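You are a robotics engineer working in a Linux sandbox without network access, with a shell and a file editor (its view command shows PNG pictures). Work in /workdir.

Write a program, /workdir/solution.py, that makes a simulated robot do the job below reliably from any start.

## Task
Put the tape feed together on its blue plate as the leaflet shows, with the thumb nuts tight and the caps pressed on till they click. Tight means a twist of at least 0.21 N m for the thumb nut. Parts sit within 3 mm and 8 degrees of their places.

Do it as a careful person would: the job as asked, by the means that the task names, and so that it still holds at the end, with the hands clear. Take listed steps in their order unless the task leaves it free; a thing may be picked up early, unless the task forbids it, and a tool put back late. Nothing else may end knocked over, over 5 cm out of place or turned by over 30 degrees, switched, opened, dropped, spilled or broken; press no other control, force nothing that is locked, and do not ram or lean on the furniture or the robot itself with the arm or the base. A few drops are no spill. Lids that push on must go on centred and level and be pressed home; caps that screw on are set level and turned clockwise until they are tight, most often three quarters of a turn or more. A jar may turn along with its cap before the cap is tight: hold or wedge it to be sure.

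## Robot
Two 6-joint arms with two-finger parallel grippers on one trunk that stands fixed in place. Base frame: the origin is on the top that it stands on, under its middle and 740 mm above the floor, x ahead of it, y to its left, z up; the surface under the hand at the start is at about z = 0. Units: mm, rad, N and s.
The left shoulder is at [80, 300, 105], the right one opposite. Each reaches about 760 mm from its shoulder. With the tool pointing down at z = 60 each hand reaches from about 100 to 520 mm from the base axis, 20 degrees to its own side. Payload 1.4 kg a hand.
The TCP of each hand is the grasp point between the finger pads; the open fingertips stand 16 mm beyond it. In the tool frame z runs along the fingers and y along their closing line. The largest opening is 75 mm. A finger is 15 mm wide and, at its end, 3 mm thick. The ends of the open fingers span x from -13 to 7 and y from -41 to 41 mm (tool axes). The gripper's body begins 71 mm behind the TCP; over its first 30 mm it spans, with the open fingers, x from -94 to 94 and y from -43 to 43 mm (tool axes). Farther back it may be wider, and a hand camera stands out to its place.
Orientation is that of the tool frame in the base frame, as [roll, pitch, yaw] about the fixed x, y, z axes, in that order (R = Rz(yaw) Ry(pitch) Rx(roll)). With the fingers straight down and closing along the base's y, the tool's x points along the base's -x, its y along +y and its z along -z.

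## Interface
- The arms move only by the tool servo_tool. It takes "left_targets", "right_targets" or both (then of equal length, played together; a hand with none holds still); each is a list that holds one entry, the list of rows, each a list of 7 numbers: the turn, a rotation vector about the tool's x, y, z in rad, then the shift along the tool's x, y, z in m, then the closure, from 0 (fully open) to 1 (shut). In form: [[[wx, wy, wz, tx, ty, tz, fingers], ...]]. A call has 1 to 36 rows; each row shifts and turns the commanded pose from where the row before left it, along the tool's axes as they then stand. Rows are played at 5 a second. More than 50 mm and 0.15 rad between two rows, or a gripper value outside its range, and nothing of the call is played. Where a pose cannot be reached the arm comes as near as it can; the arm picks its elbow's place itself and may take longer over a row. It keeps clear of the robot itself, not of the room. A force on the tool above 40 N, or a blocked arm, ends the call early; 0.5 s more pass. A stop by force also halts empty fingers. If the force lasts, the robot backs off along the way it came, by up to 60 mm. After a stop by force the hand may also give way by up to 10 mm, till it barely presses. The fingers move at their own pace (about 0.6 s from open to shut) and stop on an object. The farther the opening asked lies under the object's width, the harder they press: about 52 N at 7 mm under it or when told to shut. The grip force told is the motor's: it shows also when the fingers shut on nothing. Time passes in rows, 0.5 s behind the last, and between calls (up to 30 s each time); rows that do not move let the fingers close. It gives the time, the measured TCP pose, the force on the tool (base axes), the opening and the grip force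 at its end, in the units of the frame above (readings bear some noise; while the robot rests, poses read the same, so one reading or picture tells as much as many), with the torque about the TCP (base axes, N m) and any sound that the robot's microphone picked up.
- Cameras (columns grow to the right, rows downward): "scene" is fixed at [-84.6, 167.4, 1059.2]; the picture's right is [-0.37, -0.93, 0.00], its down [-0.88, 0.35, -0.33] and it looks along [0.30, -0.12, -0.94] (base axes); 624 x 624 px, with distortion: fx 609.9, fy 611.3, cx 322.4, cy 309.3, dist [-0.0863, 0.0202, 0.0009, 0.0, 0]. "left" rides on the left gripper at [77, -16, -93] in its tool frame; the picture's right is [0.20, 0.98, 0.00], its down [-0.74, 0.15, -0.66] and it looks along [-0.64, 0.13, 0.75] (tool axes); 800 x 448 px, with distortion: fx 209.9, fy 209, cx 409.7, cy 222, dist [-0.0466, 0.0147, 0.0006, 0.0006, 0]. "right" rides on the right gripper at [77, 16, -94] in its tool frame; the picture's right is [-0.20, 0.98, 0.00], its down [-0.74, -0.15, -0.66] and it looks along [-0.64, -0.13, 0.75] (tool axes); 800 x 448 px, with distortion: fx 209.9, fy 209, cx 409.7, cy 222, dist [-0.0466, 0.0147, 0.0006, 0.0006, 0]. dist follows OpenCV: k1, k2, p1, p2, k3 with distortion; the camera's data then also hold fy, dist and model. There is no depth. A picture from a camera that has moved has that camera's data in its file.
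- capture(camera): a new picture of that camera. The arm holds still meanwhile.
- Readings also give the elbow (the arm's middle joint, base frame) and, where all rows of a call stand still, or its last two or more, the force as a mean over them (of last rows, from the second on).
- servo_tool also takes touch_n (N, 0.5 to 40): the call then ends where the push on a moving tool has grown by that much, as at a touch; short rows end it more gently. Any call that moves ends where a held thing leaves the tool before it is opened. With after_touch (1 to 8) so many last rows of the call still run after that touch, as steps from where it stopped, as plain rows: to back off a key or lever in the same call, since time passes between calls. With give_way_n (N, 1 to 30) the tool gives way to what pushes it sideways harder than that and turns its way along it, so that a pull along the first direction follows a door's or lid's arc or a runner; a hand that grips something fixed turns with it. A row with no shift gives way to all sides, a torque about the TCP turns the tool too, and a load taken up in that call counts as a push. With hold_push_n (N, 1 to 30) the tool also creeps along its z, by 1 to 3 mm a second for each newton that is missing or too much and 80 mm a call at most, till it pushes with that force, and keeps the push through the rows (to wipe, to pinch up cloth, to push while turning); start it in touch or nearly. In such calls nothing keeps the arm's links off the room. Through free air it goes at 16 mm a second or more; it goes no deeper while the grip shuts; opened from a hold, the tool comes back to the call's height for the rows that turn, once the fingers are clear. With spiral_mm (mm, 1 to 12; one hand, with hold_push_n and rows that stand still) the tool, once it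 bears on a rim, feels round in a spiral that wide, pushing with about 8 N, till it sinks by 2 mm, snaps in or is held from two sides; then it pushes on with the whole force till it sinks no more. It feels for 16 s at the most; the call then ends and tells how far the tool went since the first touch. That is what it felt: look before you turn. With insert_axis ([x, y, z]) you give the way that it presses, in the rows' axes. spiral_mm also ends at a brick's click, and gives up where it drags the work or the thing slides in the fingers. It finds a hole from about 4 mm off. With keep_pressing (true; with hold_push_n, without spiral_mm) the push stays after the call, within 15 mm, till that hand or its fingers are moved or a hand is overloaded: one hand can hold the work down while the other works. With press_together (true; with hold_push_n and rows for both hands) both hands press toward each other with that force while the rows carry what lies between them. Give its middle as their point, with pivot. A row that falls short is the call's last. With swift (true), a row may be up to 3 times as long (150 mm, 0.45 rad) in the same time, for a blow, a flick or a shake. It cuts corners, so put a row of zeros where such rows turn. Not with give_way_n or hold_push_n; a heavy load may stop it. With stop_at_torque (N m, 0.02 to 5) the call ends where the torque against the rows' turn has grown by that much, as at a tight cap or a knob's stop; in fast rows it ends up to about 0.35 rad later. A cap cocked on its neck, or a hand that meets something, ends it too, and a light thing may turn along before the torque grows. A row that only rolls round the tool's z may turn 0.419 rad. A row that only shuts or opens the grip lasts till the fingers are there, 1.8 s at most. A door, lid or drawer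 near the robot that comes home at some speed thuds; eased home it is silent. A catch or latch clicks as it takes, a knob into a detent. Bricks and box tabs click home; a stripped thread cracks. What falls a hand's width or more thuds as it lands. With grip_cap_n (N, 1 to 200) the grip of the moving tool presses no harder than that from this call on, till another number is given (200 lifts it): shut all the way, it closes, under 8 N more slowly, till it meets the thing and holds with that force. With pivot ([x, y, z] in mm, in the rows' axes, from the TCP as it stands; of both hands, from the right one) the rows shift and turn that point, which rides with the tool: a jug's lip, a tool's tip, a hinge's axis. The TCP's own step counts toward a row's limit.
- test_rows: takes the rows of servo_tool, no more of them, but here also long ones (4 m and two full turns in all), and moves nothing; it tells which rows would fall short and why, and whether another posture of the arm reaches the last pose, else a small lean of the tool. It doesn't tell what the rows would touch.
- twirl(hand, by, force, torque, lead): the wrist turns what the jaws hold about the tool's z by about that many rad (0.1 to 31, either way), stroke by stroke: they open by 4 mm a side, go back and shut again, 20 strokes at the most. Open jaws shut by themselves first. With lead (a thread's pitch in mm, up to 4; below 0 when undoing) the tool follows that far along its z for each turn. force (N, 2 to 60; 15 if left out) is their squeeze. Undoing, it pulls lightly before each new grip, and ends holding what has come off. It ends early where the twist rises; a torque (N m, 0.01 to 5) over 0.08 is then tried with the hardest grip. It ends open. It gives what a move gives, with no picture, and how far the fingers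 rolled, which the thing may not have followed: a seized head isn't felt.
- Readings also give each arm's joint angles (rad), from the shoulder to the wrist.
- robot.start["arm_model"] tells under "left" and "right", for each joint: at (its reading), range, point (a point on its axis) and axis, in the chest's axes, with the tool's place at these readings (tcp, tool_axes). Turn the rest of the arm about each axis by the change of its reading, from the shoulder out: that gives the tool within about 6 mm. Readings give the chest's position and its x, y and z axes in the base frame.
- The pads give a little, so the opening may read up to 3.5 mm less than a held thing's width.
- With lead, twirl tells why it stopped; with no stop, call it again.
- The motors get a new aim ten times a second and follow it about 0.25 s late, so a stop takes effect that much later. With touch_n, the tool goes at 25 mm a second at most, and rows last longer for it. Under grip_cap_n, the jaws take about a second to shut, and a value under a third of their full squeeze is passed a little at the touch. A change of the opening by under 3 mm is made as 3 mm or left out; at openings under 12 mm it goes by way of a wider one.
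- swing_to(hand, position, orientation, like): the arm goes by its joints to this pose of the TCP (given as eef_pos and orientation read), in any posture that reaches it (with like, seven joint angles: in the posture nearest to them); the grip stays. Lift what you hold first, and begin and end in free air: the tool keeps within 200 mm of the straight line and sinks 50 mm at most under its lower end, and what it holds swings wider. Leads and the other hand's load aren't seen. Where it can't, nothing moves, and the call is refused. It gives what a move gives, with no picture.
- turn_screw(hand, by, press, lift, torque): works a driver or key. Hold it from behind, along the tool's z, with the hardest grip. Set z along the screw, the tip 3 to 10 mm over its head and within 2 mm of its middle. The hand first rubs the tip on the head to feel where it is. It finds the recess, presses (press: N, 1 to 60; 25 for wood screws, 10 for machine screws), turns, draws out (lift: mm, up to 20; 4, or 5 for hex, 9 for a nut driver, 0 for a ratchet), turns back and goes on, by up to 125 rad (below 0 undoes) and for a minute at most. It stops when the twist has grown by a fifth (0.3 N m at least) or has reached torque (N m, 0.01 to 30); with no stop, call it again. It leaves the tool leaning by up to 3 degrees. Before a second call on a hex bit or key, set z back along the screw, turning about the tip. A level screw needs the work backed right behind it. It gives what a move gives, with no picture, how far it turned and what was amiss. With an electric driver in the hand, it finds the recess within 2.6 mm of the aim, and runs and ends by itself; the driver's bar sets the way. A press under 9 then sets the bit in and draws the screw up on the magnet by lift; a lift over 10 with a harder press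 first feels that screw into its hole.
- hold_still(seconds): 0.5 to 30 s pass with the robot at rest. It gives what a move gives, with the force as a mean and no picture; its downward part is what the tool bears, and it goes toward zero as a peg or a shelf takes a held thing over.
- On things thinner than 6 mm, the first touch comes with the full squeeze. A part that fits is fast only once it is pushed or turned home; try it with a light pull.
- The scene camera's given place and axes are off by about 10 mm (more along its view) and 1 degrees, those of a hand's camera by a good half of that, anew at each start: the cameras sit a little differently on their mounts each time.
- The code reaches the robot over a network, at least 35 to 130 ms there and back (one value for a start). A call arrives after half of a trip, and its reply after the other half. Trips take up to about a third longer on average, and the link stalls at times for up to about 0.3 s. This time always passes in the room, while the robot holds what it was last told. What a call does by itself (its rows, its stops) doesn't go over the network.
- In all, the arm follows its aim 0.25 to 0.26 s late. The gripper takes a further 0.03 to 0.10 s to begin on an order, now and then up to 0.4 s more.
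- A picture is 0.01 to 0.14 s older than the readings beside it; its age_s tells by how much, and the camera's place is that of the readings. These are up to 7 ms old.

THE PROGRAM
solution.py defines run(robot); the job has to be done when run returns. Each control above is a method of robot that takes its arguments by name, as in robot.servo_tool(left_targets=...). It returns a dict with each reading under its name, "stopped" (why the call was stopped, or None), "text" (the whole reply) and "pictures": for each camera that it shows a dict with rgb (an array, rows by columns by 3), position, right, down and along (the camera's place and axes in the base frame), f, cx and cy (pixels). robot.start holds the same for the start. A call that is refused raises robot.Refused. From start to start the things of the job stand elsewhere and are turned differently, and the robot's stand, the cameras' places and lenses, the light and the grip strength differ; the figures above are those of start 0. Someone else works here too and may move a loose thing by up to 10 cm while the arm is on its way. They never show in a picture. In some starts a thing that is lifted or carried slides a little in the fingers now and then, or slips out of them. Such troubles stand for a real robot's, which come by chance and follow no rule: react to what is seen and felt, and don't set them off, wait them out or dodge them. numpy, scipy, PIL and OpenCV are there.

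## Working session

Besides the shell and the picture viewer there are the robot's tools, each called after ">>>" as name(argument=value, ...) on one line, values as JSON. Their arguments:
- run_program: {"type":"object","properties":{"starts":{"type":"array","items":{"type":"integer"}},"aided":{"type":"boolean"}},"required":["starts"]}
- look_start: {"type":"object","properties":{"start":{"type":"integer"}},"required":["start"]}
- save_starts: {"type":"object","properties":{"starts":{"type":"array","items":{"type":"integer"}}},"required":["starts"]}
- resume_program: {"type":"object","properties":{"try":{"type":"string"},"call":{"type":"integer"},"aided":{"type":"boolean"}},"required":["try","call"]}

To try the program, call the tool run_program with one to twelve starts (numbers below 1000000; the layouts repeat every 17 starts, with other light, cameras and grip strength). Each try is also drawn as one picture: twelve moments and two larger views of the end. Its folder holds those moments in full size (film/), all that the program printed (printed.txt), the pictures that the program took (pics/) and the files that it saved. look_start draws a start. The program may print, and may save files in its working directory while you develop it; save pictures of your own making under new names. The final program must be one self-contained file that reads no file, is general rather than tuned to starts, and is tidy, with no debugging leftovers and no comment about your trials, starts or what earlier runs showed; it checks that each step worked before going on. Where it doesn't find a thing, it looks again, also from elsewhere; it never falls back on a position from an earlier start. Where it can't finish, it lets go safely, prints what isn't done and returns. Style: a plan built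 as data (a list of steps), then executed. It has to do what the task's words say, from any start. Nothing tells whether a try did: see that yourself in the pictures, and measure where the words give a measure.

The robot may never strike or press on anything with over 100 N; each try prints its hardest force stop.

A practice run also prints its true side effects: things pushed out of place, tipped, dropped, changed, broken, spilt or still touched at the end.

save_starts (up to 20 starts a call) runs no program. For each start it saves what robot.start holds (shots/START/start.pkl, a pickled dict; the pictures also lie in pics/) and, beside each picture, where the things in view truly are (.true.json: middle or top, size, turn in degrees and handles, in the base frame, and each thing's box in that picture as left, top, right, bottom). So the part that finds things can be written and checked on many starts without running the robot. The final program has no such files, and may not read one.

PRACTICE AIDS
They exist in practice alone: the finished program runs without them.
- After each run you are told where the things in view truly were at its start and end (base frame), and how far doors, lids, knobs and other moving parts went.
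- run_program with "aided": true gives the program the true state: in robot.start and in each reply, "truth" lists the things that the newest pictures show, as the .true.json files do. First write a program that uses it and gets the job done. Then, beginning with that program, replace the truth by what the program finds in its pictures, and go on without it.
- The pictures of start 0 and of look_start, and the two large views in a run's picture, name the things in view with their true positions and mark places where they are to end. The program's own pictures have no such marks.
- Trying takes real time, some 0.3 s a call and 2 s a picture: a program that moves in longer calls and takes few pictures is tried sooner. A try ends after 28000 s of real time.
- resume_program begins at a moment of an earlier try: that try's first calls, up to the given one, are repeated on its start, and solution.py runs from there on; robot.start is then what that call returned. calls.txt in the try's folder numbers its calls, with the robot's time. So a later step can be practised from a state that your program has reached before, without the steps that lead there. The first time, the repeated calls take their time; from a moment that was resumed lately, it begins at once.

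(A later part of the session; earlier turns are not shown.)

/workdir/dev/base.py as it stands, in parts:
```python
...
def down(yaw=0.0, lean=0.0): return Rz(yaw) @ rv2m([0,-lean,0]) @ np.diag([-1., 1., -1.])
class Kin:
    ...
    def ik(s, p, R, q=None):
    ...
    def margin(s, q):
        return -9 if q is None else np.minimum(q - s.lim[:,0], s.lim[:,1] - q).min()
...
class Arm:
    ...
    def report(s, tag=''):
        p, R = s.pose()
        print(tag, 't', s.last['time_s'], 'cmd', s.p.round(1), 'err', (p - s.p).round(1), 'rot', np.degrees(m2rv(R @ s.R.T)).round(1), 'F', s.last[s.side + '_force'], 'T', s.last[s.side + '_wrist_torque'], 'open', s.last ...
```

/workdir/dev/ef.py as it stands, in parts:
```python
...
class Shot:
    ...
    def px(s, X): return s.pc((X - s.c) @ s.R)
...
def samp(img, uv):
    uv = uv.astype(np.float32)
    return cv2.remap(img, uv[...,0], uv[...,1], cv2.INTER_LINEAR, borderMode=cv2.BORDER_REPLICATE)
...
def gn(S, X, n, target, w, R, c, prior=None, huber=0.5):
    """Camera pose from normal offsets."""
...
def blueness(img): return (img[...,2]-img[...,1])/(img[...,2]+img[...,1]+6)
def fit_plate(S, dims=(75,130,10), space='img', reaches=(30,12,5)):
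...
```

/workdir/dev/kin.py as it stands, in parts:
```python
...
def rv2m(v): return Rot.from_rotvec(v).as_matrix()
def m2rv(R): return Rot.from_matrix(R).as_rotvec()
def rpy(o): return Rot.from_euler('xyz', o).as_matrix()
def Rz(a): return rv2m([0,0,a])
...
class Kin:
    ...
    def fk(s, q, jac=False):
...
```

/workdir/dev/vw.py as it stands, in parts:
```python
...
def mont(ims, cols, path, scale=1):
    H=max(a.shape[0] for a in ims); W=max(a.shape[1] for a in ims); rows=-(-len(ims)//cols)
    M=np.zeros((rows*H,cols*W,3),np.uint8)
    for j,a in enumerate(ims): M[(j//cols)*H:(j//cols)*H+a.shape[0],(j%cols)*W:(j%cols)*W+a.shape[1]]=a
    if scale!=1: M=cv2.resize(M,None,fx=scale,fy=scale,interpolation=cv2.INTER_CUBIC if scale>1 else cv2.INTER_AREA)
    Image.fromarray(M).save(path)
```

View /workdir/v/a.png

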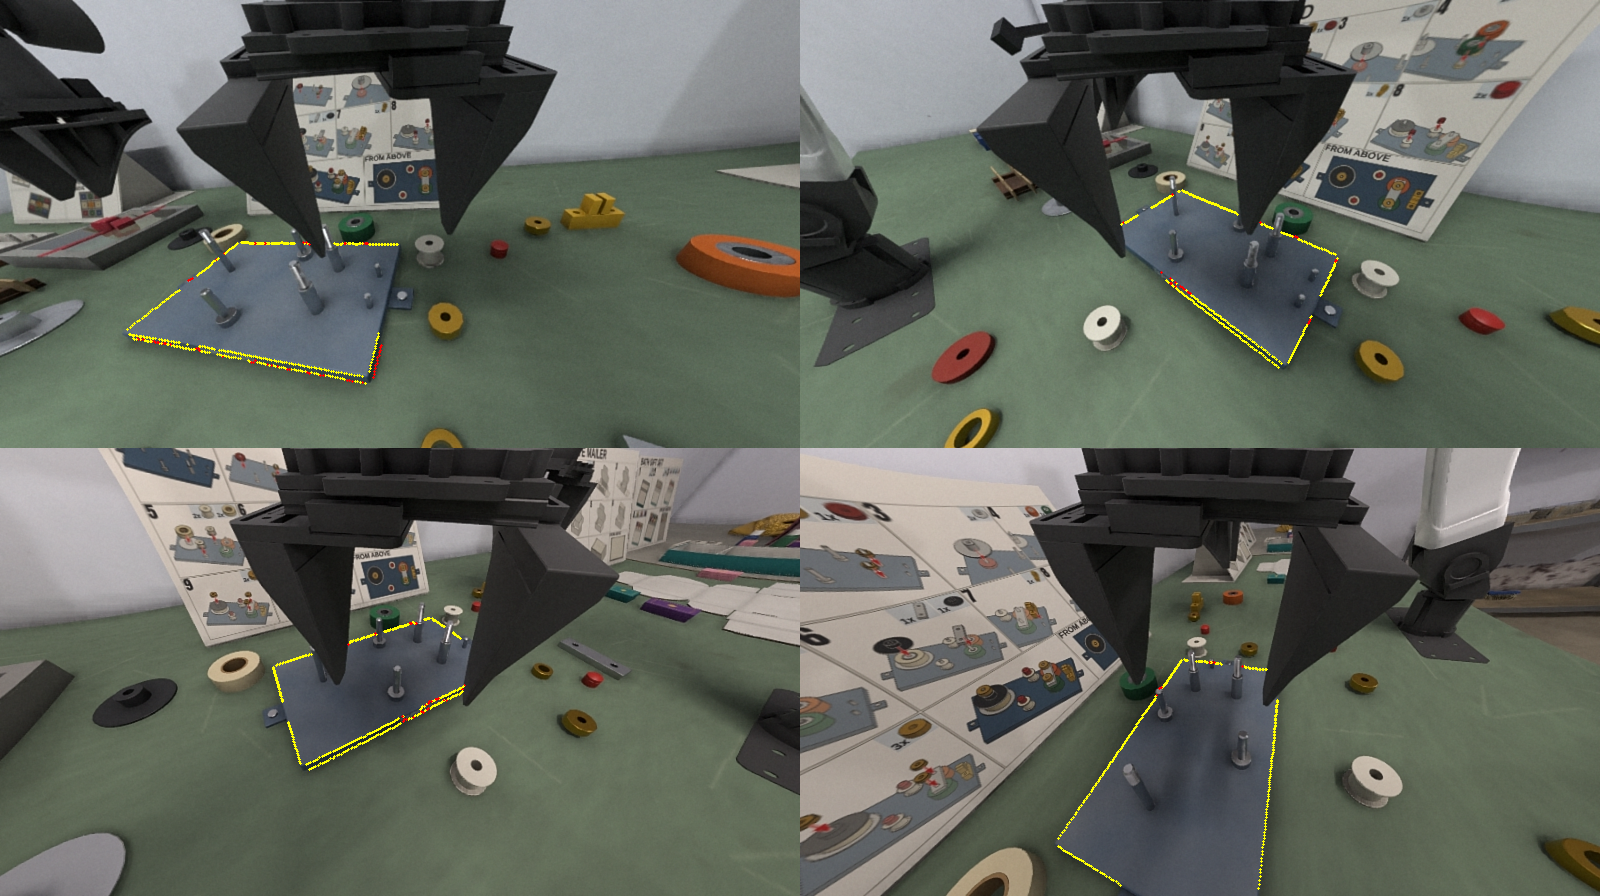

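```bash
cd /workdir; cat > dev/p4.py <<'EOF'
import sys; sys.path.insert(0,'dev')
from ef import *
from kin import *
import pickle
from scipy.optimize import least_squares
np.set_printoptions(linewidth=200, suppress=True, precision=2)
out={}
for st in (0,3,7):
    s,l=pickle.load(open(f'runs/005_start{st}/log.pkl','rb'))
    # plate from scene
    S=Shot(s['pictures']['scene'])
    u,v=np.meshgrid(np.arange(100,560.),np.arange(-400,300.)); X=np.stack([u,v,u*0+10],-1)
    b=blueness(cv2.GaussianBlur(samp(S.img,S.px(X)),(0,0),2))>0.03
    n,lab,stt,ce=cv2.connectedComponentsWithStats(cv2.morphologyEx(b.astype(np.uint8),cv2.MORPH_OPEN,np.ones((31,31))))
    j=1+stt[1:,4].argmax(); rect=cv2.minAreaRect(X[lab==j][:,:2].astype(np.float32)); print(rect)
    yaw=np.radians((rect[2]+45)%90-45); o0=np.r_[rect[0],0]; RP=Rz(yaw)
    D=[]; prev={}
    for i,e in enumerate(l):
        q=np.array(e[2][e[1]+'_joint angles'])[[0,1,3,4,5,6]]
        if e[0]=='plate':
            S=Shot(e[3]['pictures'][e[1]]); Rg,cg=S.R,S.c
            S.c=(S.c-o0)@RP; S.R=RP.T@S.R
            o=fit_plate(S,(75,130,10))
            D.append(dict(side=e[1],q=q,dq=q-prev[e[1]],o=o,S=S,Rg=Rg,cg=cg,p=np.array(e[2][e[1]+'_eef_pos']),Rt=rpy(e[2][e[1]+'_orientation']),F=np.r_[e[2][e[1]+'_force'],e[2][e[1]+'_wrist_torque']]))
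            S.img=S.lin=S.rgb=None
        prev[e[1]]=q
    out[st]=(s,o0,yaw,D)
pickle.dump(out,open('dev/cal.pkl','wb'))
# dims
D=[d for st in out for d in out[st][3]]
def cost(dims):
    R=[]
    for d in D:
        o=d['o']; X=o['X'].copy(); O=o['O']
        X[:,0]+=O[:,0]*(dims[0]-75); X[:,2]*=dims[1]/10; X[:,2]+=(o['k']==2)*0
        tg=o['tg']+o['n']*np.where(o['k']==1,dims[2],dims[3])[:,None]
        _,_,r,_=gn(d['S'],X,o['n'],tg,o['w']*4,d['S'].R,d['S'].c,(d['S'].R,d['S'].c,np.diag([1e-3]*3+[1]*3)),0.4)
        R.append(r*np.sqrt(o['w']))
    return np.concatenate(R)
r=least_squares(cost,[75,10,0.01,0.01],loss='cauchy',f_scale=0.4,diff_step=1e-2,max_nfev=8); print(r.x, np.median(np.abs(r.fun)))
EOF
time python3 dev/p4.py
cat > dev/p5.py <<'EOF'
import sys; sys.path.insert(0,'dev')
from ef import *
from kin import *
import pickle
from scipy.optimize import least_squares
np.set_printoptions(linewidth=200, suppress=True, precision=2)
out=pickle.load(open('dev/cal.pkl','rb'))
for st,(s,o0,yaw,DD) in out.items():
  for side in ('right','left'):
    k=Kin(s,side); D=[d for d in DD if d['side']==side]
    print('fk err',np.std([k.fk(d['q'])[0]-d['p'] for d in D],0), 'mount',np.mean([d['Rt'].T@(d['cg']-d['p']) for d in D],0), np.std([d['Rt'].T@(d['cg']-d['p']) for d in D],0))
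    for mode in ('off','off+back','off+back+sag','all+scale'):
        def pose(x,d):
            p,R,J,P=k.fk(d['q'],True)
            dq=x[:6].copy()
            if 'back' in mode or 'all' in mode: dq+=x[15:21]*np.tanh(d['dq']/0.02)
            if 'sag' in mode or 'all' in mode: dq+=x[21:27]*(-J[2]/300)
            p2,R2=k.fk(d['q']+dq)
            Rd=R2@R.T; c=p2+(d['p']-p)+Rd@(d['cg']-d['p'])+Rd@d['Rt']@x[6:9]; Rc=Rd@d['Rg']@rv2m(x[9:12])
            RP=Rz(yaw+x[14]); c=(c-o0-np.r_[x[12:14],0])@RP
            if 'scale' in mode: c=c*(1+x[27])
            return RP.T@Rc,c
        sig=np.r_[[0.05]*6,[5]*3,[0.01]*3,20,20,0.03,[0.01]*6,[0.03]*6,0.03]
        def res(x,raw=False):
            r=[]
            for d in D:
                R,c=pose(x,d); e=np.r_[d['S'].c-c,m2rv(d['S'].R@R.T)]
                C=np.linalg.inv(d['o']['H'])*4+np.diag([0.4**2]*3+[0.002**2]*3)
                r.append(np.r_[e[:3],np.degrees(e[3:])] if raw else np.linalg.solve(np.linalg.cholesky(C),e))
            return np.array(r) if raw else np.r_[np.concatenate(r),x/sig]
        r=least_squares(res,np.zeros(28),x_scale=sig,loss='soft_l1'); x=r.x
        e=res(x,True)
        print(st,side,mode,'cost %.0f'%r.cost,'mad',np.median(np.abs(e),0)*1.48)
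    print('    off',np.degrees(x[:6]),'cam',x[6:9],np.degrees(x[9:12]),'pl',x[12:15],'back',np.degrees(x[15:21]),'sag',np.degrees(x[21:27]),'sc %.4f'%x[27])
EOF
time python3 dev/p5.py
```

```text
((360.99993896484375, 17.999969482421875), (147.99996948242188, 257.99993896484375), -0.0)
((383.774658203125, 16.996109008789062), (262.4669189453125, 151.98492431640625), 89.19306945800781)Traceback (most recent call last):
  File "/workdir/dev/p4.py", line 15, in <module>
    j=1+stt[1:,4].argmax(); rect=cv2.minAreaRect(X[lab==j][:,:2].astype(np.float32)); print(rect)
        ~~~~~~~~~~~~~~~~^^
ValueError: attempt to get argmax of an empty sequence

real	0m3.708s
user	0m3.610s
sys	0m0.254s
Traceback (most recent call last):
  File "/workdir/dev/p5.py", line 7, in <module>
    out=pickle.load(open('dev/cal.pkl','rb'))
                    ~~~~^^^^^^^^^^^^^^^^^^^^
FileNotFoundError: [Errno 2] No such file or directory: 'dev/cal.pkl'

real	0m0.479s
user	0m0.628s
sys	0m0.048s
```

```bash
cd /workdir; sed -i 's/b=blueness(cv2.GaussianBlur(samp(S.img,S.px(X)),(0,0),2))>0.03/b=blueness(cv2.GaussianBlur(samp(S.img,S.px(X)),(0,0),2)); b=b>np.median(b)+0.12/' dev/p4.py; time python3 dev/p4.py; time python3 dev/p5.py
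```

```text
((361.11474609375, 18.511993408203125), (257.14764404296875, 147.8250274658203), 89.63506317138672)
((383.6725769042969, 17.363037109375), (260.0306701660156, 150.77682495117188), 89.06844329833984)
((358.5, 77.0), (254.0, 145.0), 90.0)
[74.81 10.28  0.4   0.28] 0.13035403715361327
fk err [0.23 0.25 0.27] mount [ 77.19  16.25 -93.51] [0.23 0.35 0.16]
0 right off cost 67 mad [1.35 1.53 1.29 0.38 0.4  0.25]
0 right off+back cost 52 mad [1.02 0.99 1.14 0.37 0.36 0.26]
0 right off+back+sag cost 49 mad [0.99 1.12 1.32 0.41 0.36 0.26]
0 right all+scale cost 49 mad [1.   1.12 1.31 0.41 0.36 0.26]
    off [-0.47  0.1  -1.56 -2.5  -1.45 -2.68] cam [ 0.63 -2.89  6.23] [0.16 0.62 0.46] pl [19.18  4.29  0.01] back [-0.09 -0.03  0.06  0.02 -0.04 -0.11] sag [0.   0.44 0.85 0.34 0.7  0.73] sc 0.0003
fk err [0.25 0.23 0.29] mount [ 77.67 -15.77 -93.62] [0.29 0.23 0.19]
0 left off cost 51 mad [0.88 1.12 1.55 0.21 0.24 0.21]
0 left off+back cost 40 mad [0.98 1.34 1.51 0.21 0.24 0.16]
0 left off+back+sag cost 40 mad [0.91 1.31 1.52 0.19 0.24 0.15]
0 left all+scale cost 40 mad [0.87 1.32 1.5  0.18 0.25 0.16]
    off [ 0.52  0.08  0.53 -3.52  0.1  -0.94] cam [-0.03  5.6   1.78] [ 0.18  0.05 -0.04] pl [15.37 -1.64 -0.  ] back [-0.01 -0.05 -0.02 -0.01  0.08 -0.15] sag [-0.    0.18 -0.31  0.02 -0.49  0.98] sc 0.0013
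fk err [0.22 0.26 0.25] mount [ 77.38  15.57 -93.67] [0.41 0.37 0.19]
3 right off cost 60 mad [0.9  1.25 1.   0.39 0.29 0.3 ]
3 right off+back cost 43 mad [0.89 0.86 0.68 0.3  0.18 0.2 ]
3 right off+back+sag cost 39 mad [0.9  1.25 0.59 0.3  0.21 0.2 ]
3 right all+scale cost 39 mad [0.86 1.33 0.63 0.29 0.23 0.21]
    off [-0.19 -0.34 -0.64  1.32  3.54 -5.46] cam [ 1.13  1.6  -3.43] [0.1  0.43 0.11] pl [-15.11  -9.31  -0.  ] back [-0.09 -0.08  0.02 -0.   -0.05 -0.07] sag [ 0.    0.65  0.41  0.84  0.57 -0.19] sc 0.0012
fk err [0.22 0.18 0.27] mount [ 76.95 -15.92 -93.55] [0.28 0.59 0.26]
3 left off cost 70 mad [0.41 1.07 0.89 0.32 0.21 0.27]
3 left off+back cost 59 mad [0.53 0.89 1.03 0.3  0.18 0.12]
3 left off+back+sag cost 58 mad [0.49 0.9  1.11 0.3  0.21 0.13]
3 left all+scale cost 58 mad [0.52 0.8  1.09 0.29 0.22 0.13]
    off [ 0.34  0.05  1.28 -2.97  1.07  2.23] cam [-4.44 -2.33 -5.57] [ 0.17 -0.45 -0.37] pl [-9.29 -0.49  0.01] back [-0.02 -0.05 -0.01 -0.01  0.17 -0.15] sag [ 0.    0.17 -0.59  0.39 -0.05  1.52] sc 0.0012
fk err [0.3  0.25 0.3 ] mount [ 77.65  16.31 -93.64] [0.27 0.2  0.17]
7 right off cost 71 mad [2.76 1.37 2.65 0.3  0.6  0.48]
7 right off+back cost 58 mad [2.91 1.27 2.49 0.25 0.72 0.33]
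7 right off+back+sag cost 55 mad [2.66 1.25 2.41 0.21 0.72 0.33]
7 right all+scale cost 55 mad [2.72 1.32 2.4  0.22 0.7  0.33]
    off [ 0.48 -0.1  -0.92  0.93  1.09  0.74] cam [ 4.6  -0.49 -1.06] [ 0.15 -0.42 -0.25] pl [ 1.94 -4.6   0.  ] back [-0.05 -0.03  0.04 -0.02 -0.02 -0.16] sag [-0.    0.33  1.14 -0.22  1.44  0.28] sc 0.0012
fk err [0.21 0.21 0.28] mount [ 77.79 -16.27 -93.68] [0.31 0.29 0.18]
7 left off cost 75 mad [1.22 1.51 0.75 0.33 0.21 0.28]
7 left off+back cost 62 mad [1.28 1.44 0.72 0.29 0.24 0.13]
7 left off+back+sag cost 61 mad [1.34 1.52 0.77 0.29 0.26 0.12]
7 left all+scale cost 61 mad [1.34 1.52 0.77 0.29 0.26 0.12]
    off [ 0.32 -0.04  1.35  0.44  2.78  0.1 ] cam [ 4.33  4.26 -6.16] [0.5  0.36 0.13] pl [ 3.35 -4.06  0.  ] back [-0.03 -0.06  0.01  0.02  0.07 -0.16] sag [-0.    0.22 -0.58  0.9  -0.82  0.3 ] sc -0.0000
real	0m10.923s
user	0m11.645s
sys	0m0.192s

real	1m2.517s
user	1m2.650s
sys	0m0.036s
```

```bash
cd /workdir; cat dev/base.py > solution.py; cat >> solution.py <<'EOF'

def run(robot):
    log = []
    rng = np.random.default_rng(1)
    for side, sg in (('right', -1), ('left', 1)):
        a = Arm(robot, side)
        p0, R0 = a.p.copy(), a.R.copy()
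        def go(tag, p, R, **kw):
            a.go(p, R, **kw); log.append((tag, side, a.p.copy(), a.R.copy(), a.last))
        P = np.array([340, sg*70, 110.]); R = down(-sg*0.7, 0.1)
        go('start', P, R)
        q = a.kin.ik(P, R)
        for j in range(6):
            for d in [1]*8 + [-1]*16 + [1]*8:
                q[j] += d * (0.003 if j < 3 else 0.006)
                go('j%d' % j, *a.kin.fk(q))
        go('start', P, R)
        for k in range(40):
            go('rand', P + rng.normal(0, 1, 3)*[15, 15, 8], R @ rv2m(rng.normal(0, 0.03, 3)), step=rng.choice([3, 10, 40]))
            if k % 4 == 0: go('still', a.p, a.R, still=5)
        a.go(p0, R0)
    st = dict(robot.start); st.pop('pictures')
    pickle.dump((st, log), open('log.pkl', 'wb'))
EOF
```

```text
(no output)
```

>>> run_program(starts=[3])

```text
start 3: the program ran to its end; ended at 478 s after 490 calls; force stops 0; side effects: none; picture: runs/006_start3/film.png
truly, at the start (base frame, mm): brake washer middle [465.0, 323.0, 4.0], turned 92.0 degrees; reel platter middle [340.0, 235.0, 12.0], turned -90.0 degrees; small tape reel middle [486.0, 73.0, 10.0], turned -11.0 degrees; keeper disc middle [203.0, 241.0, 8.0], turned 171.0 degrees; roller bush middle [276.0, -360.0, 5.0], turned 36.0 degrees; roller bush middle [364.0, -182.0, 5.0], turned 89.0 degrees; drive roller middle [198.0, -25.0, 11.0], turned -7.0 degrees; pinch roller middle [455.0, -312.0, 11.0], turned 171.0 degrees; roller bridge middle [448.0, -147.0, 5.0], turned 91.0 degrees; guide roller middle [190.0, 38.0, 12.0], turned -103.0 degrees; guide roller middle [242.0, -252.0, 12.0], turned -162.0 degrees; tape guide middle [203.0, -112.0, 20.0], turned 45.0 degrees; thumb nut middle [459.0, -87.0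, 8.0], turned -133.0 degrees; thumb nut middle [494.0, 262.0, 8.0], turned 110.0 degrees; thumb nut middle [469.0, 180.0, 8.0], turned -76.0 degrees; post cap middle [361.0, -249.0, 8.0], turned 53.0 degrees
truly, at the end (base frame, mm): brake washer middle [465.0, 323.0, 4.0], turned 92.0 degrees; reel platter middle [340.0, 235.0, 12.0], turned -90.0 degrees; small tape reel middle [486.0, 73.0, 10.0], turned -11.0 degrees; keeper disc middle [203.0, 241.0, 8.0], turned 171.0 degrees; roller bush middle [276.0, -360.0, 5.0], turned 36.0 degrees; roller bush middle [364.0, -182.0, 5.0], turned 89.0 degrees; drive roller middle [198.0, -25.0, 11.0], turned -7.0 degrees; pinch roller middle [455.0, -312.0, 11.0], turned 171.0 degrees; roller bridge middle [448.0, -147.0, 5.0], turned 91.0 degrees; guide roller middle [190.0, 38.0, 12.0], turned -103.0 degrees; guide roller middle [242.0, -252.0, 12.0], turned -162.0 degrees; tape guide middle [203.0, -112.0, 20.0], turned 45.0 degrees; thumb nut middle [459.0, -87.0, 8.0], turned -133.0 degrees; thumb nut middle [494.0, 262.0, 8.0], turned 110.0 degrees; thumb nut middle [469.0, 180.0, 8.0], turned -76.0 degrees; post cap middle [361.0, -249.0, 8.0], turned 53.0 degrees
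```

```bash
cd /workdir; cat > dev/p6.py <<'EOF'
import sys; sys.path.insert(0,'dev')
from kin import *
import pickle
np.set_printoptions(linewidth=220, suppress=True, precision=1)
s,l=pickle.load(open('runs/006_start3/log.pkl','rb'))
for side in ('right','left'):
    k=Kin(s,side); L=[e for e in l if e[1]==side]
    qc=np.array([k.ik(e[2],e[3]) for e in L]); qr=np.array([k.ik(np.array(e[4][side+'_eef_pos']),rpy(e[4][side+'_orientation'])) for e in L])
    tag=np.array([e[0] for e in L])
    for j in range(6):
        m=np.where(tag=='j%d'%j)[0]
        print(side,j,'err',np.round((qr-qc)[m,j]*1000).astype(int))
        if side=='right': print('     step',np.round((qr[m,j]-qr[m-1,j])*1000).astype(int), 'others',np.abs(np.delete(qr[m]-qr[m-1],j,1)).max()*1000)
    if side=='right':
      for i in np.where((tag=='rand')|(tag=='still'))[0][:24]: print(tag[i],(qr[i]-qr[i-1])*1000,(qr[i]-qc[i])*1000, L[i][4]['time_s'])
EOF
python3 dev/p6.py
```

```text
right 0 err [-4 -7 -6 -5 -4 -3 -3 -4 -1 -2 -1 -2  0  0  0 -1  1  1  0  0  1  1  1  1 -1 -2  1  0 -3 -2 -2 -2]
     step [ 4  0  4  4  4  4  3  2 -1 -4 -2 -3 -1 -3 -3 -4 -1 -3 -3 -3 -2 -3 -3 -3  1  2  6  2  0  4  3  4] others 8.80422573443207
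right 1 err [ 1 -3 -4  3  0 -5 -7  1  3  2  6  6 10  9  9 12  6  6 10  9 11 10 15 12  8  1 -1 -4  3  2 -1 -4]
     step [ 0 -1  1 10  0 -2  2 11 -1 -4  0 -2  1 -5 -3  0 -9 -2  0 -4 -1 -3  1 -5 -2 -4  2  0  9  3  0 -1] others 15.717194374444743
right 2 err [ 2 -8  1 -2 10  6  4 -3 -6  1 -2  1 -1  0 -9  0 -5  0  4 -4  2  3  1 -4  3  4  1  6  0 -4  2  4]
     step [  6  -8  12   0  15   0   1  -4  -6   4  -6   0  -5  -1 -13   7  -9   2   1 -10   3  -2  -5  -8  10   4   1   7  -3  -1   9   6] others 5.62622702182658
right 3 err [ -4  -8 -13  -7 -14 -12 -13  -8   2   5  10  15   7   5   8  11   8  12   7  12   9  10  10   3  -5  -7  -9 -12 -14 -11 -13 -10]
     step [  4   1   1  12  -1   8   6  11   4  -3  -1  -2 -13  -8  -2  -4  -8  -3 -10  -1 -10  -5  -6 -13  -3   5   3   3   4  10   4   9] others 7.857627185071658
right 4 err [ -9 -13 -13 -13 -11 -10 -12  -9  -1   3   7  10  10  11  13  13  15  16  15  14  17  17  13  14   8   4  -3  -7  -4 -10  -7 -10]
     step [  0   2   6   6   8   7   4   9   2  -2  -2  -3  -6  -5  -4  -6  -4  -5  -7  -7  -3  -6 -10  -5   0   2  -1   2   9   0   9   3] others 13.062907503981425
right 5 err [ -3  -8 -12 -11  -8  -7  -7  -5   1   6   9   8  12  10  14  11   9  13  11   9  13  10   8  12   6   1  -5 -11  -8  -6 -12  -9]
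     step [ 0  1  1  7  9  8  5  9  0 -1 -3 -7 -2 -8 -2 -9 -8 -2 -8 -8 -2 -9 -8 -2  0  1  0  0  9  9 -1 10] others 5.858078177143122
rand [  -4.8   75.4 -122.6   59.5  -27.     9.1] [ -2.   -6.2  11.  -15.9   7.8  -9.4] 158.8
still [-1.   0.9 -2.6  5.6 -1.9  1. ] [ -2.9  -5.3   8.4 -10.3   5.9  -8.4] 160.6
rand [  2.7  -5.4  16.8  -1.4  19.  -15.3] [ -1.9   8.8  -3.6   8.8 -15.3   9.6] 161.4
rand [ -6.3 -96.6 129.9 -54.4   6.7  -8.3] [-1.2  9.6 -3.1 11.5 -7.6  9.7] 162.4
rand [ 13.8 -59.1  54.6 -71.9  24.2 -20.6] [ -4.8   7.5  -2.6  10.3 -11.9   6.1] 163.6
rand [  -6.7  122.2 -136.3  121.2    0.8    0.6] [ -0.5  -2.5   3.7 -24.4   9.3  -6.9] 164.6
still [-1.8  0.6 -0.8 17.2 -1.1  0.1] [-2.4 -1.9  2.9 -7.2  8.2 -6.8] 166.4
rand [-31.3  41.  -89.3 -48.4 -26.2   1.1] [ 1.5 -2.4 -0.5 11.8 11.6 -9.5] 167.4
rand [  -4.1 -132.3  241.3  -77.1    1.4   -2.3] [  2.8  16.8 -21.   24.5  -0.4   2. ] 168.4
rand [  35.2   43.6 -105.3   59.7   19.9    7.1] [ -1.9  -1.   -2.8 -14.7 -15.2  -8.9] 169.3
rand [-38.3  57.1 -86.8  58.2 -32.   -1.5] [  3.4  -1.9   2.2 -10.7  14.7   9.8] 170.7
still [ 0.3  1.3 -2.4  5.1 -1.8  0.2] [ 3.6 -0.5 -0.2 -5.6 12.9 10.1] 172.5
rand [ 37.9 -91.1 152.9 -95.5  -1.4  28.9] [ 0.4  3.7  1.  17.5  6.8 -9.7] 173.5
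rand [ -3.8  34.6 -68.1  35.8 -14.1  26. ] [ -0.7  -3.2   3.6 -16.3  12.5 -11. ] 174.3
rand [63.3 -4.3 24.1 -7.4 47.5  4.3] [ -3.4   5.3  -4.7  13.1 -23.2   8.8] 175.1
rand [-58.5 -52.8  60.  -47.    6.5 -51.1] [ 2.   7.  -1.8  8.2 12.7 12.6] 177.3
still [-2.7  1.8 -2.2 -1.5 -3.3 -1.7] [-0.7  8.8 -4.   6.7  9.4 10.9] 179.1
rand [-26.1  81.1 -97.3  59.4   1.3  15.6] [ 1.  -4.9  4.1 -7.3  3.8 -8. ] 180.7
rand [ 34.4 -70.9 113.1 -84.2   7.1   8.5] [ -1.9   7.2  -4.7  29.  -10.1  -5.2] 181.5
rand [51.6 -0.4 12.4 17.4  3.8 67.2] [ -1.1   3.   -2.1  -5.5  -6.4 -13.7] 182.7
rand [ -90.3  179.9 -255.6  124.2  -63.1  -91.9] [ -1.2  -9.3  11.8 -15.8   8.4   8.8] 186.1
still [-0.4  0.4 -0.7  2.5 -2.  -2.4] [ -1.6  -8.9  11.1 -13.3   6.3   6.4] 187.9
rand [  27.5 -121.2  130.1  -39.3   31.7    0.6] [-2.4  4.7 -0.   8.3 -8.6 -4.4] 190.1
rand [ -8.8 -64.7  97.5 -82.3  38.9 -45.2] [ -1.7   7.7  -2.2   6.9 -10.4  13.2] 191.6
left 0 err [ 3  2  2 -1 -2 -3  0  0  1 -1  1  0 -1  1  0  2 -1  1  2  3  3  1  2  1 -2  0 -1  1  0  0 -3 -2]
left 1 err [-1 -4 -7 -3 -6 -9 -3 -7 -4 -1  0  5  6  6  5  8  8  8  9  8 11 14  7 10  7  5  3  1 -2 -3  0  1]
left 2 err [-2  3  2  1  2 -2  4  0 -1 -4 -6 -3  1 -6 -5 -4 -8 -4 -4 -6 -1  0  3 -1 -4 -1 -2 -1  0 -2  1 -8]
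left 3 err [ -6  -9  -5  -7 -11 -12 -11  -4   1   9  13  19  12  15   8  12   9   9  11  12   8  11   4   8   1  -5 -10  -8 -11 -13 -15 -13]
left 4 err [ -7  -6 -10  -8  -5 -11  -5 -11  -5  -1   5   6  12   9   8   9  10  11  12  11  11   9  10  10   2  -3  -9 -12 -10 -10  -9 -11]
left 5 err [ -5 -11  -8 -10  -5  -9  -6 -11  -5   0   6   7   6  13   7  11   7  11   7  11   6  10   6  11   5  -2  -7 -11 -10 -13 -10  -7]
```

```bash
cd /workdir; cat > dev/p6.py <<'EOF'
import sys; sys.path.insert(0,'dev')
from kin import *
import pickle
np.set_printoptions(linewidth=220, suppress=True, precision=1)
s,l=pickle.load(open('runs/006_start3/log.pkl','rb'))
side='right'
k=Kin(s,side); L=[e for e in l if e[1]==side]
qc=np.array([k.ik(e[2],e[3]) for e in L]); qi=np.array([k.ik(np.array(e[4][side+'_eef_pos']),rpy(e[4][side+'_orientation'])) for e in L])
qr=np.array([e[4][side+'_joint angles'] for e in L])[:,[0,1,3,4,5,6]]
P=np.array([e[4][side+'_eef_pos'] for e in L]); PC=np.array([e[2] for e in L])
print('qi-qr',(qi-qr).mean(0)*1000,(qi-qr).std(0)*1000)
print('fk(qr)-P', np.std([k.fk(q)[0] for q in qr]-P,0))
tag=np.array([e[0] for e in L])
for i in np.r_[np.where(tag=='j5')[0][:14],np.where(tag=='j2')[0][:14]]: print(tag[i],np.round((qr[i]-qc[i])*1000).astype(int),np.round((qr[i]-qr[i-1])*1000).astype(int),P[i]-PC[i],P[i]-P[i-1],L[i][4]['time_s'], L[i][4]['right_force'])
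for i in np.where(tag=='still')[0]: print(tag[i],np.round((qr[i]-qr[i-1])*1000).astype(int),P[i]-PC[i],P[i]-P[i-1])
print(np.array([e[4]['left_eef_pos'] for e in L])[::20].T)
EOF
python3 dev/p6.py
```

```text
qi-qr [-0.3 -1.1  1.6 -0.7 -0.3 -0.4] [0.7 1.  1.2 1.1 1.  0.8]
fk(qr)-P [0.2 0.2 0.3]
j5 [ -2   4  -3   1 -10  -1] [0 0 0 0 0 0] [-0.2  0.8 -0.5] [-0.1  0.1 -0.1] 131.5 [-0.5, -0.4, -0.8]
j5 [ 0  4 -3  1 -6 -7] [2 0 0 0 4 0] [ 0.   0.5 -0.5] [ 0.1 -0.1  0. ] 132.3 [-0.9, -1.3, -1.7]
j5 [  1   6  -7   1  -6 -11] [ 1  2 -4  0  0  2] [0.6 1.1 0.2] [0.4 0.8 0.7] 133.1 [-2.7, -3.2, -0.8]
j5 [ -2   4  -3   1  -6 -10] [-3 -2  4  0  0  7] [ 0.5 -0.2 -0.5] [-0.3 -1.1 -0.7] 133.8 [1.8, 1.7, 1.0]
j5 [ 1  4 -2  1 -6 -8] [3 0 1 0 0 8] [-0.6  0.5 -0.6] [-1.2  0.9 -0.1] 134.6 [2.8, 1.6, 1.3]
j5 [ 1  4  0  0 -6 -7] [ 0  0  2 -1  0  7] [-1.   0.6 -1.2] [-0.6  0.3 -0.6] 135.4 [-1.0, -0.9, -0.2]
j5 [ 1  4  0  0 -6 -7] [0 0 0 0 0 6] [-0.9  0.7 -1. ] [-0.1  0.3  0.2] 136.2 [0.1, -0.1, -0.1]
j5 [ 1  4  0  0 -6 -6] [0 0 0 0 0 7] [-0.9  0.6 -0.9] [-0.1  0.1  0.1] 137.0 [1.4, 1.3, 1.0]
j5 [ 1  2  0  0 -6  0] [ 0 -2  0  0  0  0] [-1.1  0.9 -0.8] [-0.1  0.1  0.1] 137.8 [1.7, 0.3, 0.0]
j5 [ 1  2  0  0 -6  6] [0 0 0 0 0 0] [-1.3  1.1 -0.8] [0. 0. 0.] 138.6 [1.8, 0.5, -0.1]
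j5 [ 0  2  4  0 -6 10] [-1  0  4  0  0 -2] [-1.4 -0.  -1.6] [ 0.1 -1.3 -0.8] 139.4 [1.3, 0.3, -0.3]
j5 [ 0  4 -2  1 -6  9] [ 0  2 -6  1  0 -7] [-0.5  0.8 -0.7] [1.  0.6 0.9] 140.2 [-1.3, -1.8, -2.4]
j5 [ 0  4 -2  1 -6 13] [ 0  0  0  0  0 -2] [-0.6  1.  -0.6] [0.1 0.  0.1] 141.0 [-0.2, -0.4, -0.7]
j5 [ 0  2  4  0 -6 10] [ 0 -2  6 -1  0 -9] [-1.8  0.1 -1.9] [-1.  -1.1 -1.3] 141.8 [3.8, 2.1, 0.6]
j2 [ 0 -1 -1  0 -4  5] [ 2  2  4 -3  0  0] [-0.5  0.3  0.6] [-0.5 -0.1 -1.8] 54.0 [-2.5, -2.2, -0.9]
j2 [-2  2 -8  1 -4  5] [-2  3 -4  1  0  0] [0.8 0.9 1.3] [0.7 0.1 0. ] 54.8 [0.9, 0.8, 0.1]
j2 [ 0  0  0  1 -4  5] [ 2 -2 11  0  0  0] [-1.  -0.1 -0.3] [-2.3 -1.5 -2.3] 55.6 [2.4, 2.2, 1.7]
j2 [ 0  0 -3  1 -4  5] [0 0 0 0 0 0] [-0.4  0.3  0.4] [0. 0. 0.] 56.4 [2.1, 1.7, 0.6]
j2 [ 0 -1  8 -2 -4  5] [ 0 -1 14 -3  0  0] [-1.8 -0.5 -1.5] [-1.9 -1.3 -2.6] 57.2 [0.9, 1.2, 0.1]
j2 [ 0 -1  5 -2 -4  5] [0 0 0 0 0 0] [-1.1 -0.1 -0.9] [0.1 0.  0. ] 58.1 [-0.2, 0.5, -0.3]
j2 [ 1 -1  5 -4 -4  5] [ 1  0  3 -2  0  0] [-0.8  0.5 -0.9] [-0.3  0.1 -0.7] 58.9 [1.7, 0.8, -0.2]
j2 [ 0  2 -5 -2 -4  5] [-1  3 -7  2  0  0] [0.6 1.  0.4] [0.9 0.1 0.6] 59.7 [-3.4, -2.5, -1.5]
j2 [ 1  6 -9  3 -4  5] [ 1  4 -7  5  0  0] [-0.   1.5  0.2] [-0.1  0.9  0.5] 60.5 [-2.5, -2.9, -1.3]
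j2 [ 1  4  0  3 -4  5] [ 0 -2  6  0  0  0] [-1.3  0.2 -1.3] [-0.7 -0.8 -0.8] 61.3 [1.0, -0.1, -0.1]
j2 [ 1  4 -3  3 -4  5] [ 0  0 -6  0  0  0] [-1.2  0.7 -0.5] [0.7 0.9 1.4] 62.0 [-1.3, -2.1, -1.6]
j2 [ 1  4  0  3 -4  5] [0 0 0 0 0 0] [-1.7  0.2 -1.1] [0.  0.  0.1] 62.8 [-1.2, -0.6, -1.2]
j2 [ 0  4 -2  3 -4  5] [-1  0 -5  0  0  0] [-0.7  0.1 -0.7] [1.6 0.3 1.1] 63.6 [2.6, 2.3, 0.5]
j2 [-2  4 -1  3 -4  5] [-2  0 -2  0  0  0] [-0.7 -0.6 -1.1] [ 0.5 -0.2  0.3] 64.4 [-1.8, -1.8, -1.3]
still [ 0  0  0  3 -3  0] [ 2.  -1.5 -0.3] [-0.6 -0.5  0.4]
still [-2  0  0 18  0  0] [ 2.4 -1.3 -0.2] [-2.8 -2.9  0.5]
still [ 0  0 -1  3 -2  0] [1.3 0.5 0.1] [-0.8 -0.1  0.2]
still [-4  0  2 -5 -4 -4] [ 0.4 -1.4 -1.9] [ 1.   0.2 -0.1]
still [ 0  0 -2  1  0 -3] [ 1.4 -0.6  0.3] [-0.4 -0.2  0.1]
still [ 0  0 -7 10  0  0] [ 2.9 -1.6 -0.5] [-1.  -0.2  1.1]
still [ 0  0 -1  0  3  1] [-1.3 -1.3 -2.5] [ 0.3 -0.1  0.2]
still [ 0  0  0  0 -3  2] [ 3.4 -1.4 -0.1] [-0.3  0.4  0.1]
still [ 0  0  0  7 -2 -5] [ 1.2 -1.3 -1.2] [-1.2 -1.1  0.5]
still [ 0  2 -2  0  0  0] [-1.4 -1.2  0.3] [ 0.5  0.1 -0.4]
[[399.7 399.7 399.7 399.7 399.7 399.7 399.7 399.7 399.7 399.7 399.7 399.7 399.7]
 [296.4 296.5 296.5 296.5 296.5 296.5 296.5 296.5 296.5 296.5 296.6 296.5 296.5]
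 [130.3 130.3 130.3 130.3 130.3 130.3 130.3 130.3 130.3 130.3 130.3 130.3 130.3]]
```

```bash
cd /workdir
cat > dev/p7.py <<'EOF'
import sys; sys.path.insert(0,'dev')
from ef import *
from kin import *
from vw import mont
import pickle
np.set_printoptions(linewidth=220, suppress=True, precision=1)
ims=[]; res={}
for st in (0,3,7):
  s,l=pickle.load(open(f'runs/005_start{st}/log.pkl','rb'))
  for side,sg in (('right',1),('left',-1)):
    E=[e for e in l if e[0]=='fing' and e[1]==side]
    phis=np.radians(np.arange(33,78,0.5)); lat=np.arange(-1.2,1.2,0.002)
    rows=[]
    for e in E:
        S=Shot(e[3]['pictures'][side]); Rt=rpy(e[2][side+'_orientation']); p=np.array(e[2][side+'_eef_pos'])
        S.R=Rt.T@S.R; S.c=Rt.T@(S.c-p)
        d=np.stack(np.broadcast_arrays(-np.sin(phis)[:,None],sg*lat[None,:],np.cos(phis)[:,None]),-1)
        g=samp(S.img,S.px(S.c+d*100)).max(-1)
        rows.append((e[2][side+'_opening'],g,S.c.copy(),S.R.copy()))
    if st==0: print(side,[r[0] for r in rows],rows[0][2], np.array2string(np.mean([r[3] for r in rows],0).T,precision=4))
    if st==0 and side=='right': ims=[np.repeat(cv2.resize(r[1],None,fx=.6,fy=3)[::-1,:,None],3,2).astype(np.uint8) for r in rows]
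    res[st,side]=rows
mont(ims,2,'v/a.png')
pickle.dump((phis,lat,res),open('dev/fing.pkl','wb'))
EOF
python3 dev/p7.py
```

```text
right [75.0, 60.0, 45.0, 30.0, 15.0, 0.0] [ 77.4  16.5 -93.4] [[-0.2037  0.979   0.0002]
 [-0.739  -0.1537 -0.6559]
 [-0.6422 -0.1338  0.7548]]
left [75.0, 60.0, 45.0, 30.0, 15.0, 0.0] [ 77.8 -15.5 -94. ] [[ 0.2025  0.9793 -0.0007]
 [-0.7392  0.1523 -0.6561]
 [-0.6424  0.1334  0.7547]]
```

View /workdir/v/a.png

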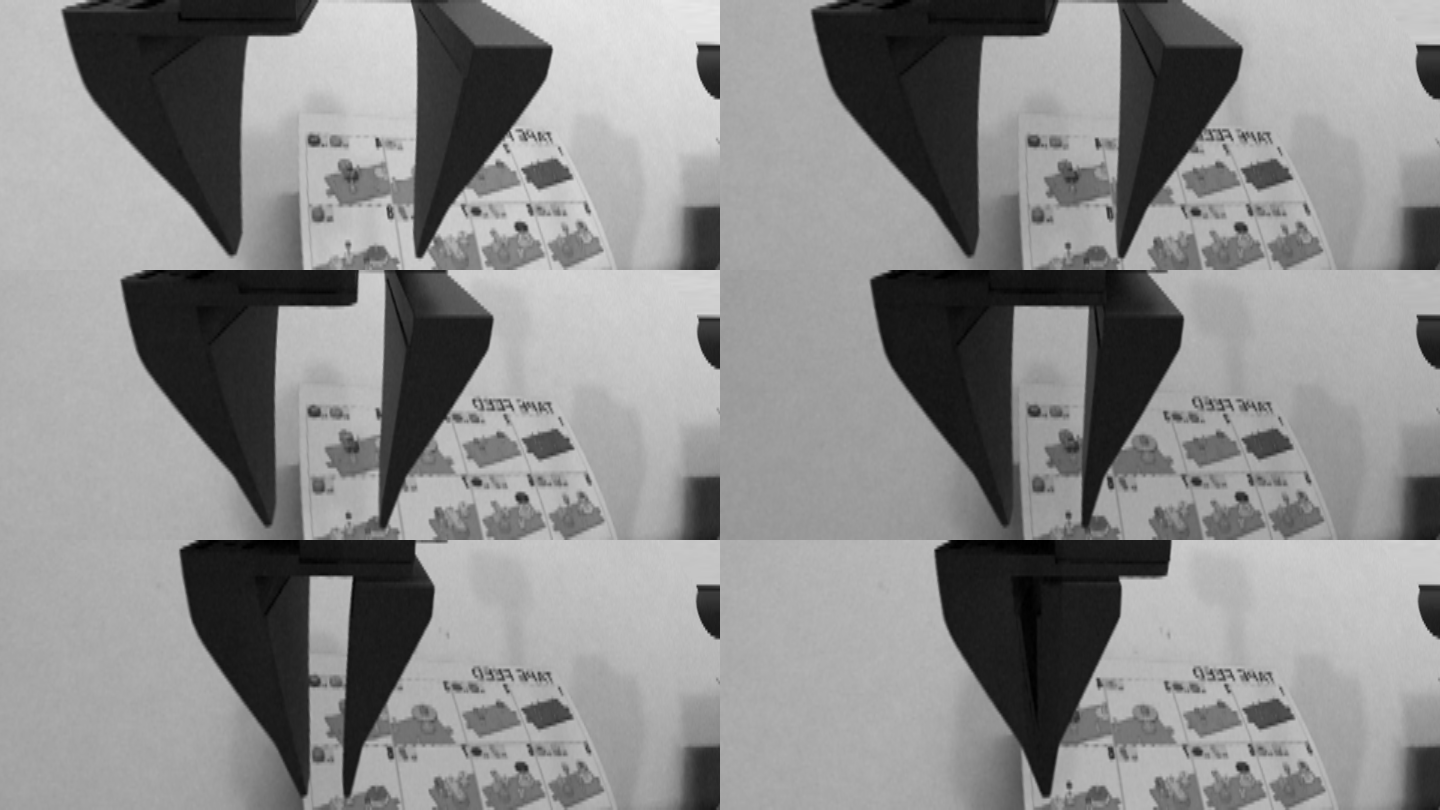

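```bash
cd /workdir; cat > dev/p8.py <<'EOF'
import sys; sys.path.insert(0,'dev')
from ef import *
import pickle
np.set_printoptions(linewidth=220, suppress=True, precision=1)
phis,lat,res=pickle.load(open('dev/fing.pkl','rb'))
from PIL import Image, ImageDraw
im=Image.new('RGB',(1600,800),'white'); dr=ImageDraw.Draw(im)
cols=['red','green','blue','orange','purple','black']
for ci,((st,side),rows) in enumerate(res.items()):
    sg=1 if side=='right' else -1
    curves=[[] for _ in range(4)]
    for i,ph in enumerate(phis):
        ed=[]
        for op,g,c,R in rows[:5]:
            r=g[i].copy(); r=r[150:1000]; th=np.median(np.sort(r)[:8])*0.5+0.25*np.percentile(r,90)+10
            dk=cv2.morphologyEx((r<max(th,0)).astype(np.uint8)[None],cv2.MORPH_OPEN,np.ones((1,5)))[0]>0
            x=np.where(dk[1:]!=dk[:-1])[0]
            if len(x)==4:
                xs=[]
                for j in x:
                    w=r[max(j-9,0):j+11]; a,b=w[:2].mean(),w[-2:].mean()
                    xs.append(j+0.5-(((w-a)/(b-a)).sum()-len(w)/2) if len(w)==20 and abs(b-a)>30 else j+.5)
                ed.append((op,np.interp(np.array(xs)+150,np.arange(len(lat)),lat)))
        if len(ed)>=4:
            o=np.array([e[0] for e in ed]); L=np.array([e[1] for e in ed])
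            for k in range(4):
                s=-1 if k<2 else 1
                A=np.c_[s*o/2,o*0+1]; co=np.linalg.lstsq(A,L[:,k],rcond=None)[0]
                if np.abs(A@co-L[:,k]).max()<0.002:
                    rho=1/co[0]; curves[k].append([77.4-rho*np.sin(ph), co[1]*rho+16, -93.6+rho*np.cos(ph)])
    for k,c in enumerate(curves):
        c=np.array(c)
        for p in c:
            dr.ellipse([400+p[0]*8-1,600+p[2]*8-1,400+p[0]*8+1,600+p[2]*8+1],fill=cols[ci])
            dr.ellipse([1200+p[1]*8-1,600+p[2]*8-1,1200+p[1]*8+1,600+p[2]*8+1],fill=cols[ci])
for v in range(-40,41,10):
    for o in (400,1200): dr.line([o+v*8,0,o+v*8,800],fill=(200,200,200) if v else (0,0,0)); dr.text((o+v*8+2,785),str(v),fill='black')
for z in range(-70,21,10): dr.line([0,600+z*8,1600,600+z*8],fill=(200,200,200) if z else (0,0,0)); dr.text((2,600+z*8),str(z),fill='black')
im.save('v/a.png')
EOF
python3 dev/p8.py
```

```text
(no output)
```

View /workdir/v/a.png

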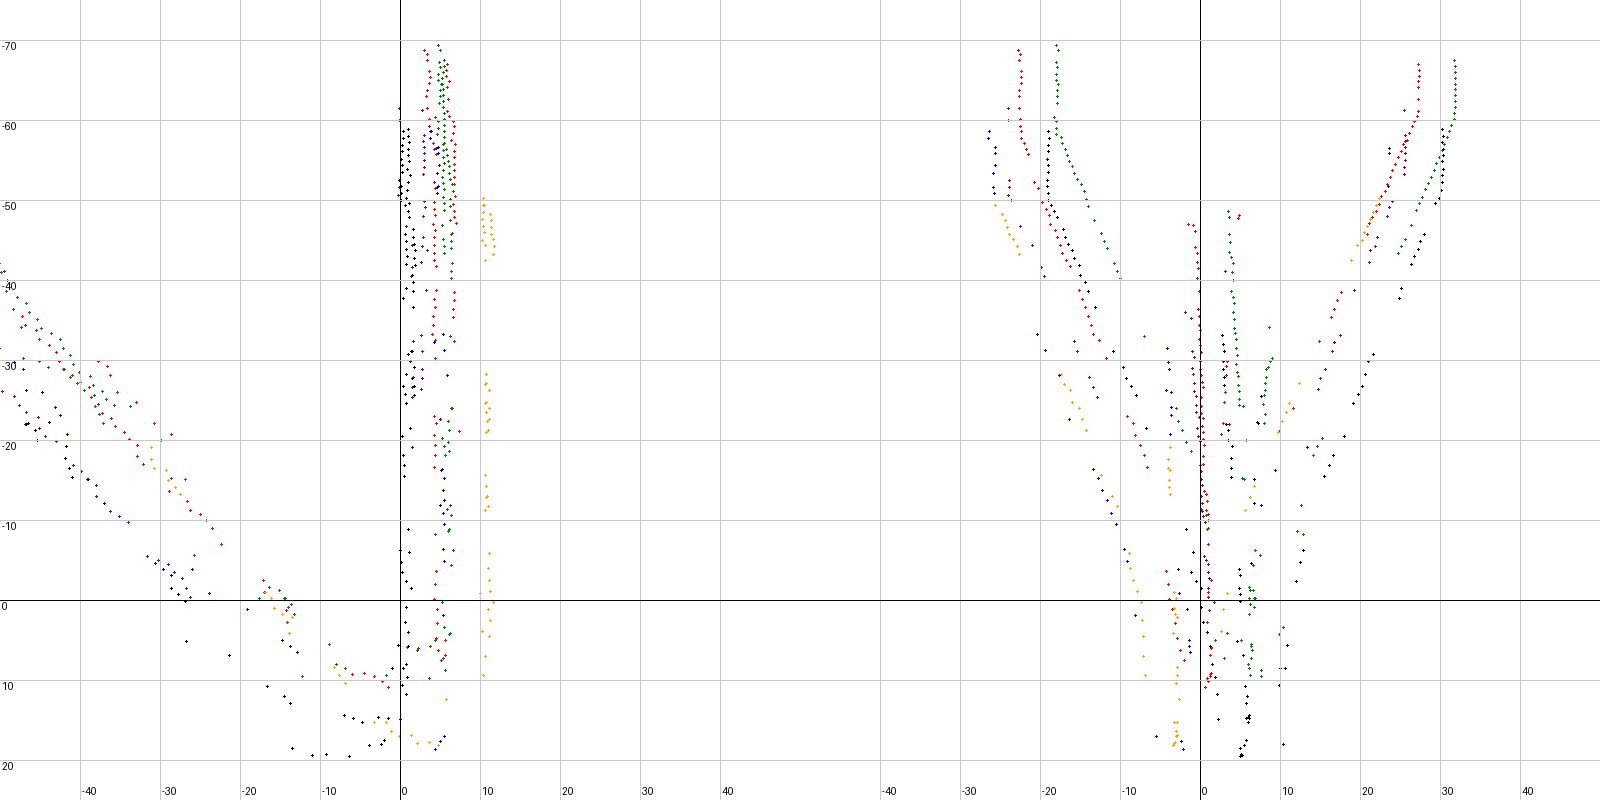

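```bash
cd /workdir; cat dev/base.py > solution.py; cat >> solution.py <<'EOF'

def run(robot):
    log = []
    def cap(a, tag):
        r = robot.capture(camera=a.side)
        log.append((tag, a.side, a.last, r))
    a = Arm(robot, 'right'); b = Arm(robot, 'left')
    home = {k.side: (k.p.copy(), k.R.copy()) for k in (a, b)}
    b.go([300, 100, 110], down(-1.2, 0.7))
    for yaw in (-0.8, 0, 0.8, 1.57, 2.3):
        a.go([300, -60, 130], down(yaw)); b.last = a.last; cap(b, 'grip')
    a.grip = 0.7; a.go([300, -60, 130], down(0), still=3);  b.last = a.last; cap(b, 'grip'); a.grip = 0
    a.go(*home['right']); b.go(*home['left'])
    rng = np.random.default_rng(1)
    truth = robot.start['truth']
    for k, sg in ((a, -1), (b, 1)):
        k.go([380, sg*120, 120], down(-sg*0.5, 0.2))
        n = 0
        while n < 12:
            p = np.array([rng.uniform(330, 420), sg*rng.uniform(-30, 120) + 20, rng.uniform(100, 110)])
            az = k.az(p); lean = rng.uniform(0, 0.15); yaw = -sg*rng.uniform(-0.3, 1.7)
            R = rv2m(np.array([np.sin(az),-np.cos(az),0])*lean) @ down(yaw)
            if k.kin.margin(k.kin.ik(p, R)) < 0.05: continue
            if k.go(p, R, still=1): cap(k, 'plate'); n += 1
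        for t in truth:
            c = np.array(t['centre'])
            if c[1]*sg < 0 or np.hypot(*c[:2]) < 150: continue
            az = k.az(c)
            for dy, back in ((-0.9, 20), (0, 0), (0.9, 20), (0, -35)):
                if back < 0 and c[0] > 440 and abs(c[1]) < 260: continue
                for lean in (0, 0.2, 0.4):
                    R = rv2m(np.array([np.sin(az),-np.cos(az),0])*lean) @ down(az+dy)
                    p = np.r_[c[:2], 2*c[2]+32] + R[:, 0]*[back, back, 0]
                    if abs(p[0]-370) < 140 and abs(p[1]-20) < 190: p[2] = max(p[2], 60)
                    up = np.r_[p[:2], 100]
                    if min(k.kin.margin(k.kin.ik(p, R)), k.kin.margin(k.kin.ik(up, R))) > 0.05:
                        if dy < 0 or np.linalg.norm(k.p[:2]-p[:2]) > 60:
                            if not (k.go(np.r_[k.p[:2], 100]) and k.go(up, R)): break
                        if k.go(p, R, still=1): cap(k, t['name'])
                        break
        k.go(np.r_[k.p[:2], 100]); k.go(*home[k.side])
    pickle.dump((robot.start, log), open('log.pkl', 'wb'))
EOF
```

```text
(no output)
```

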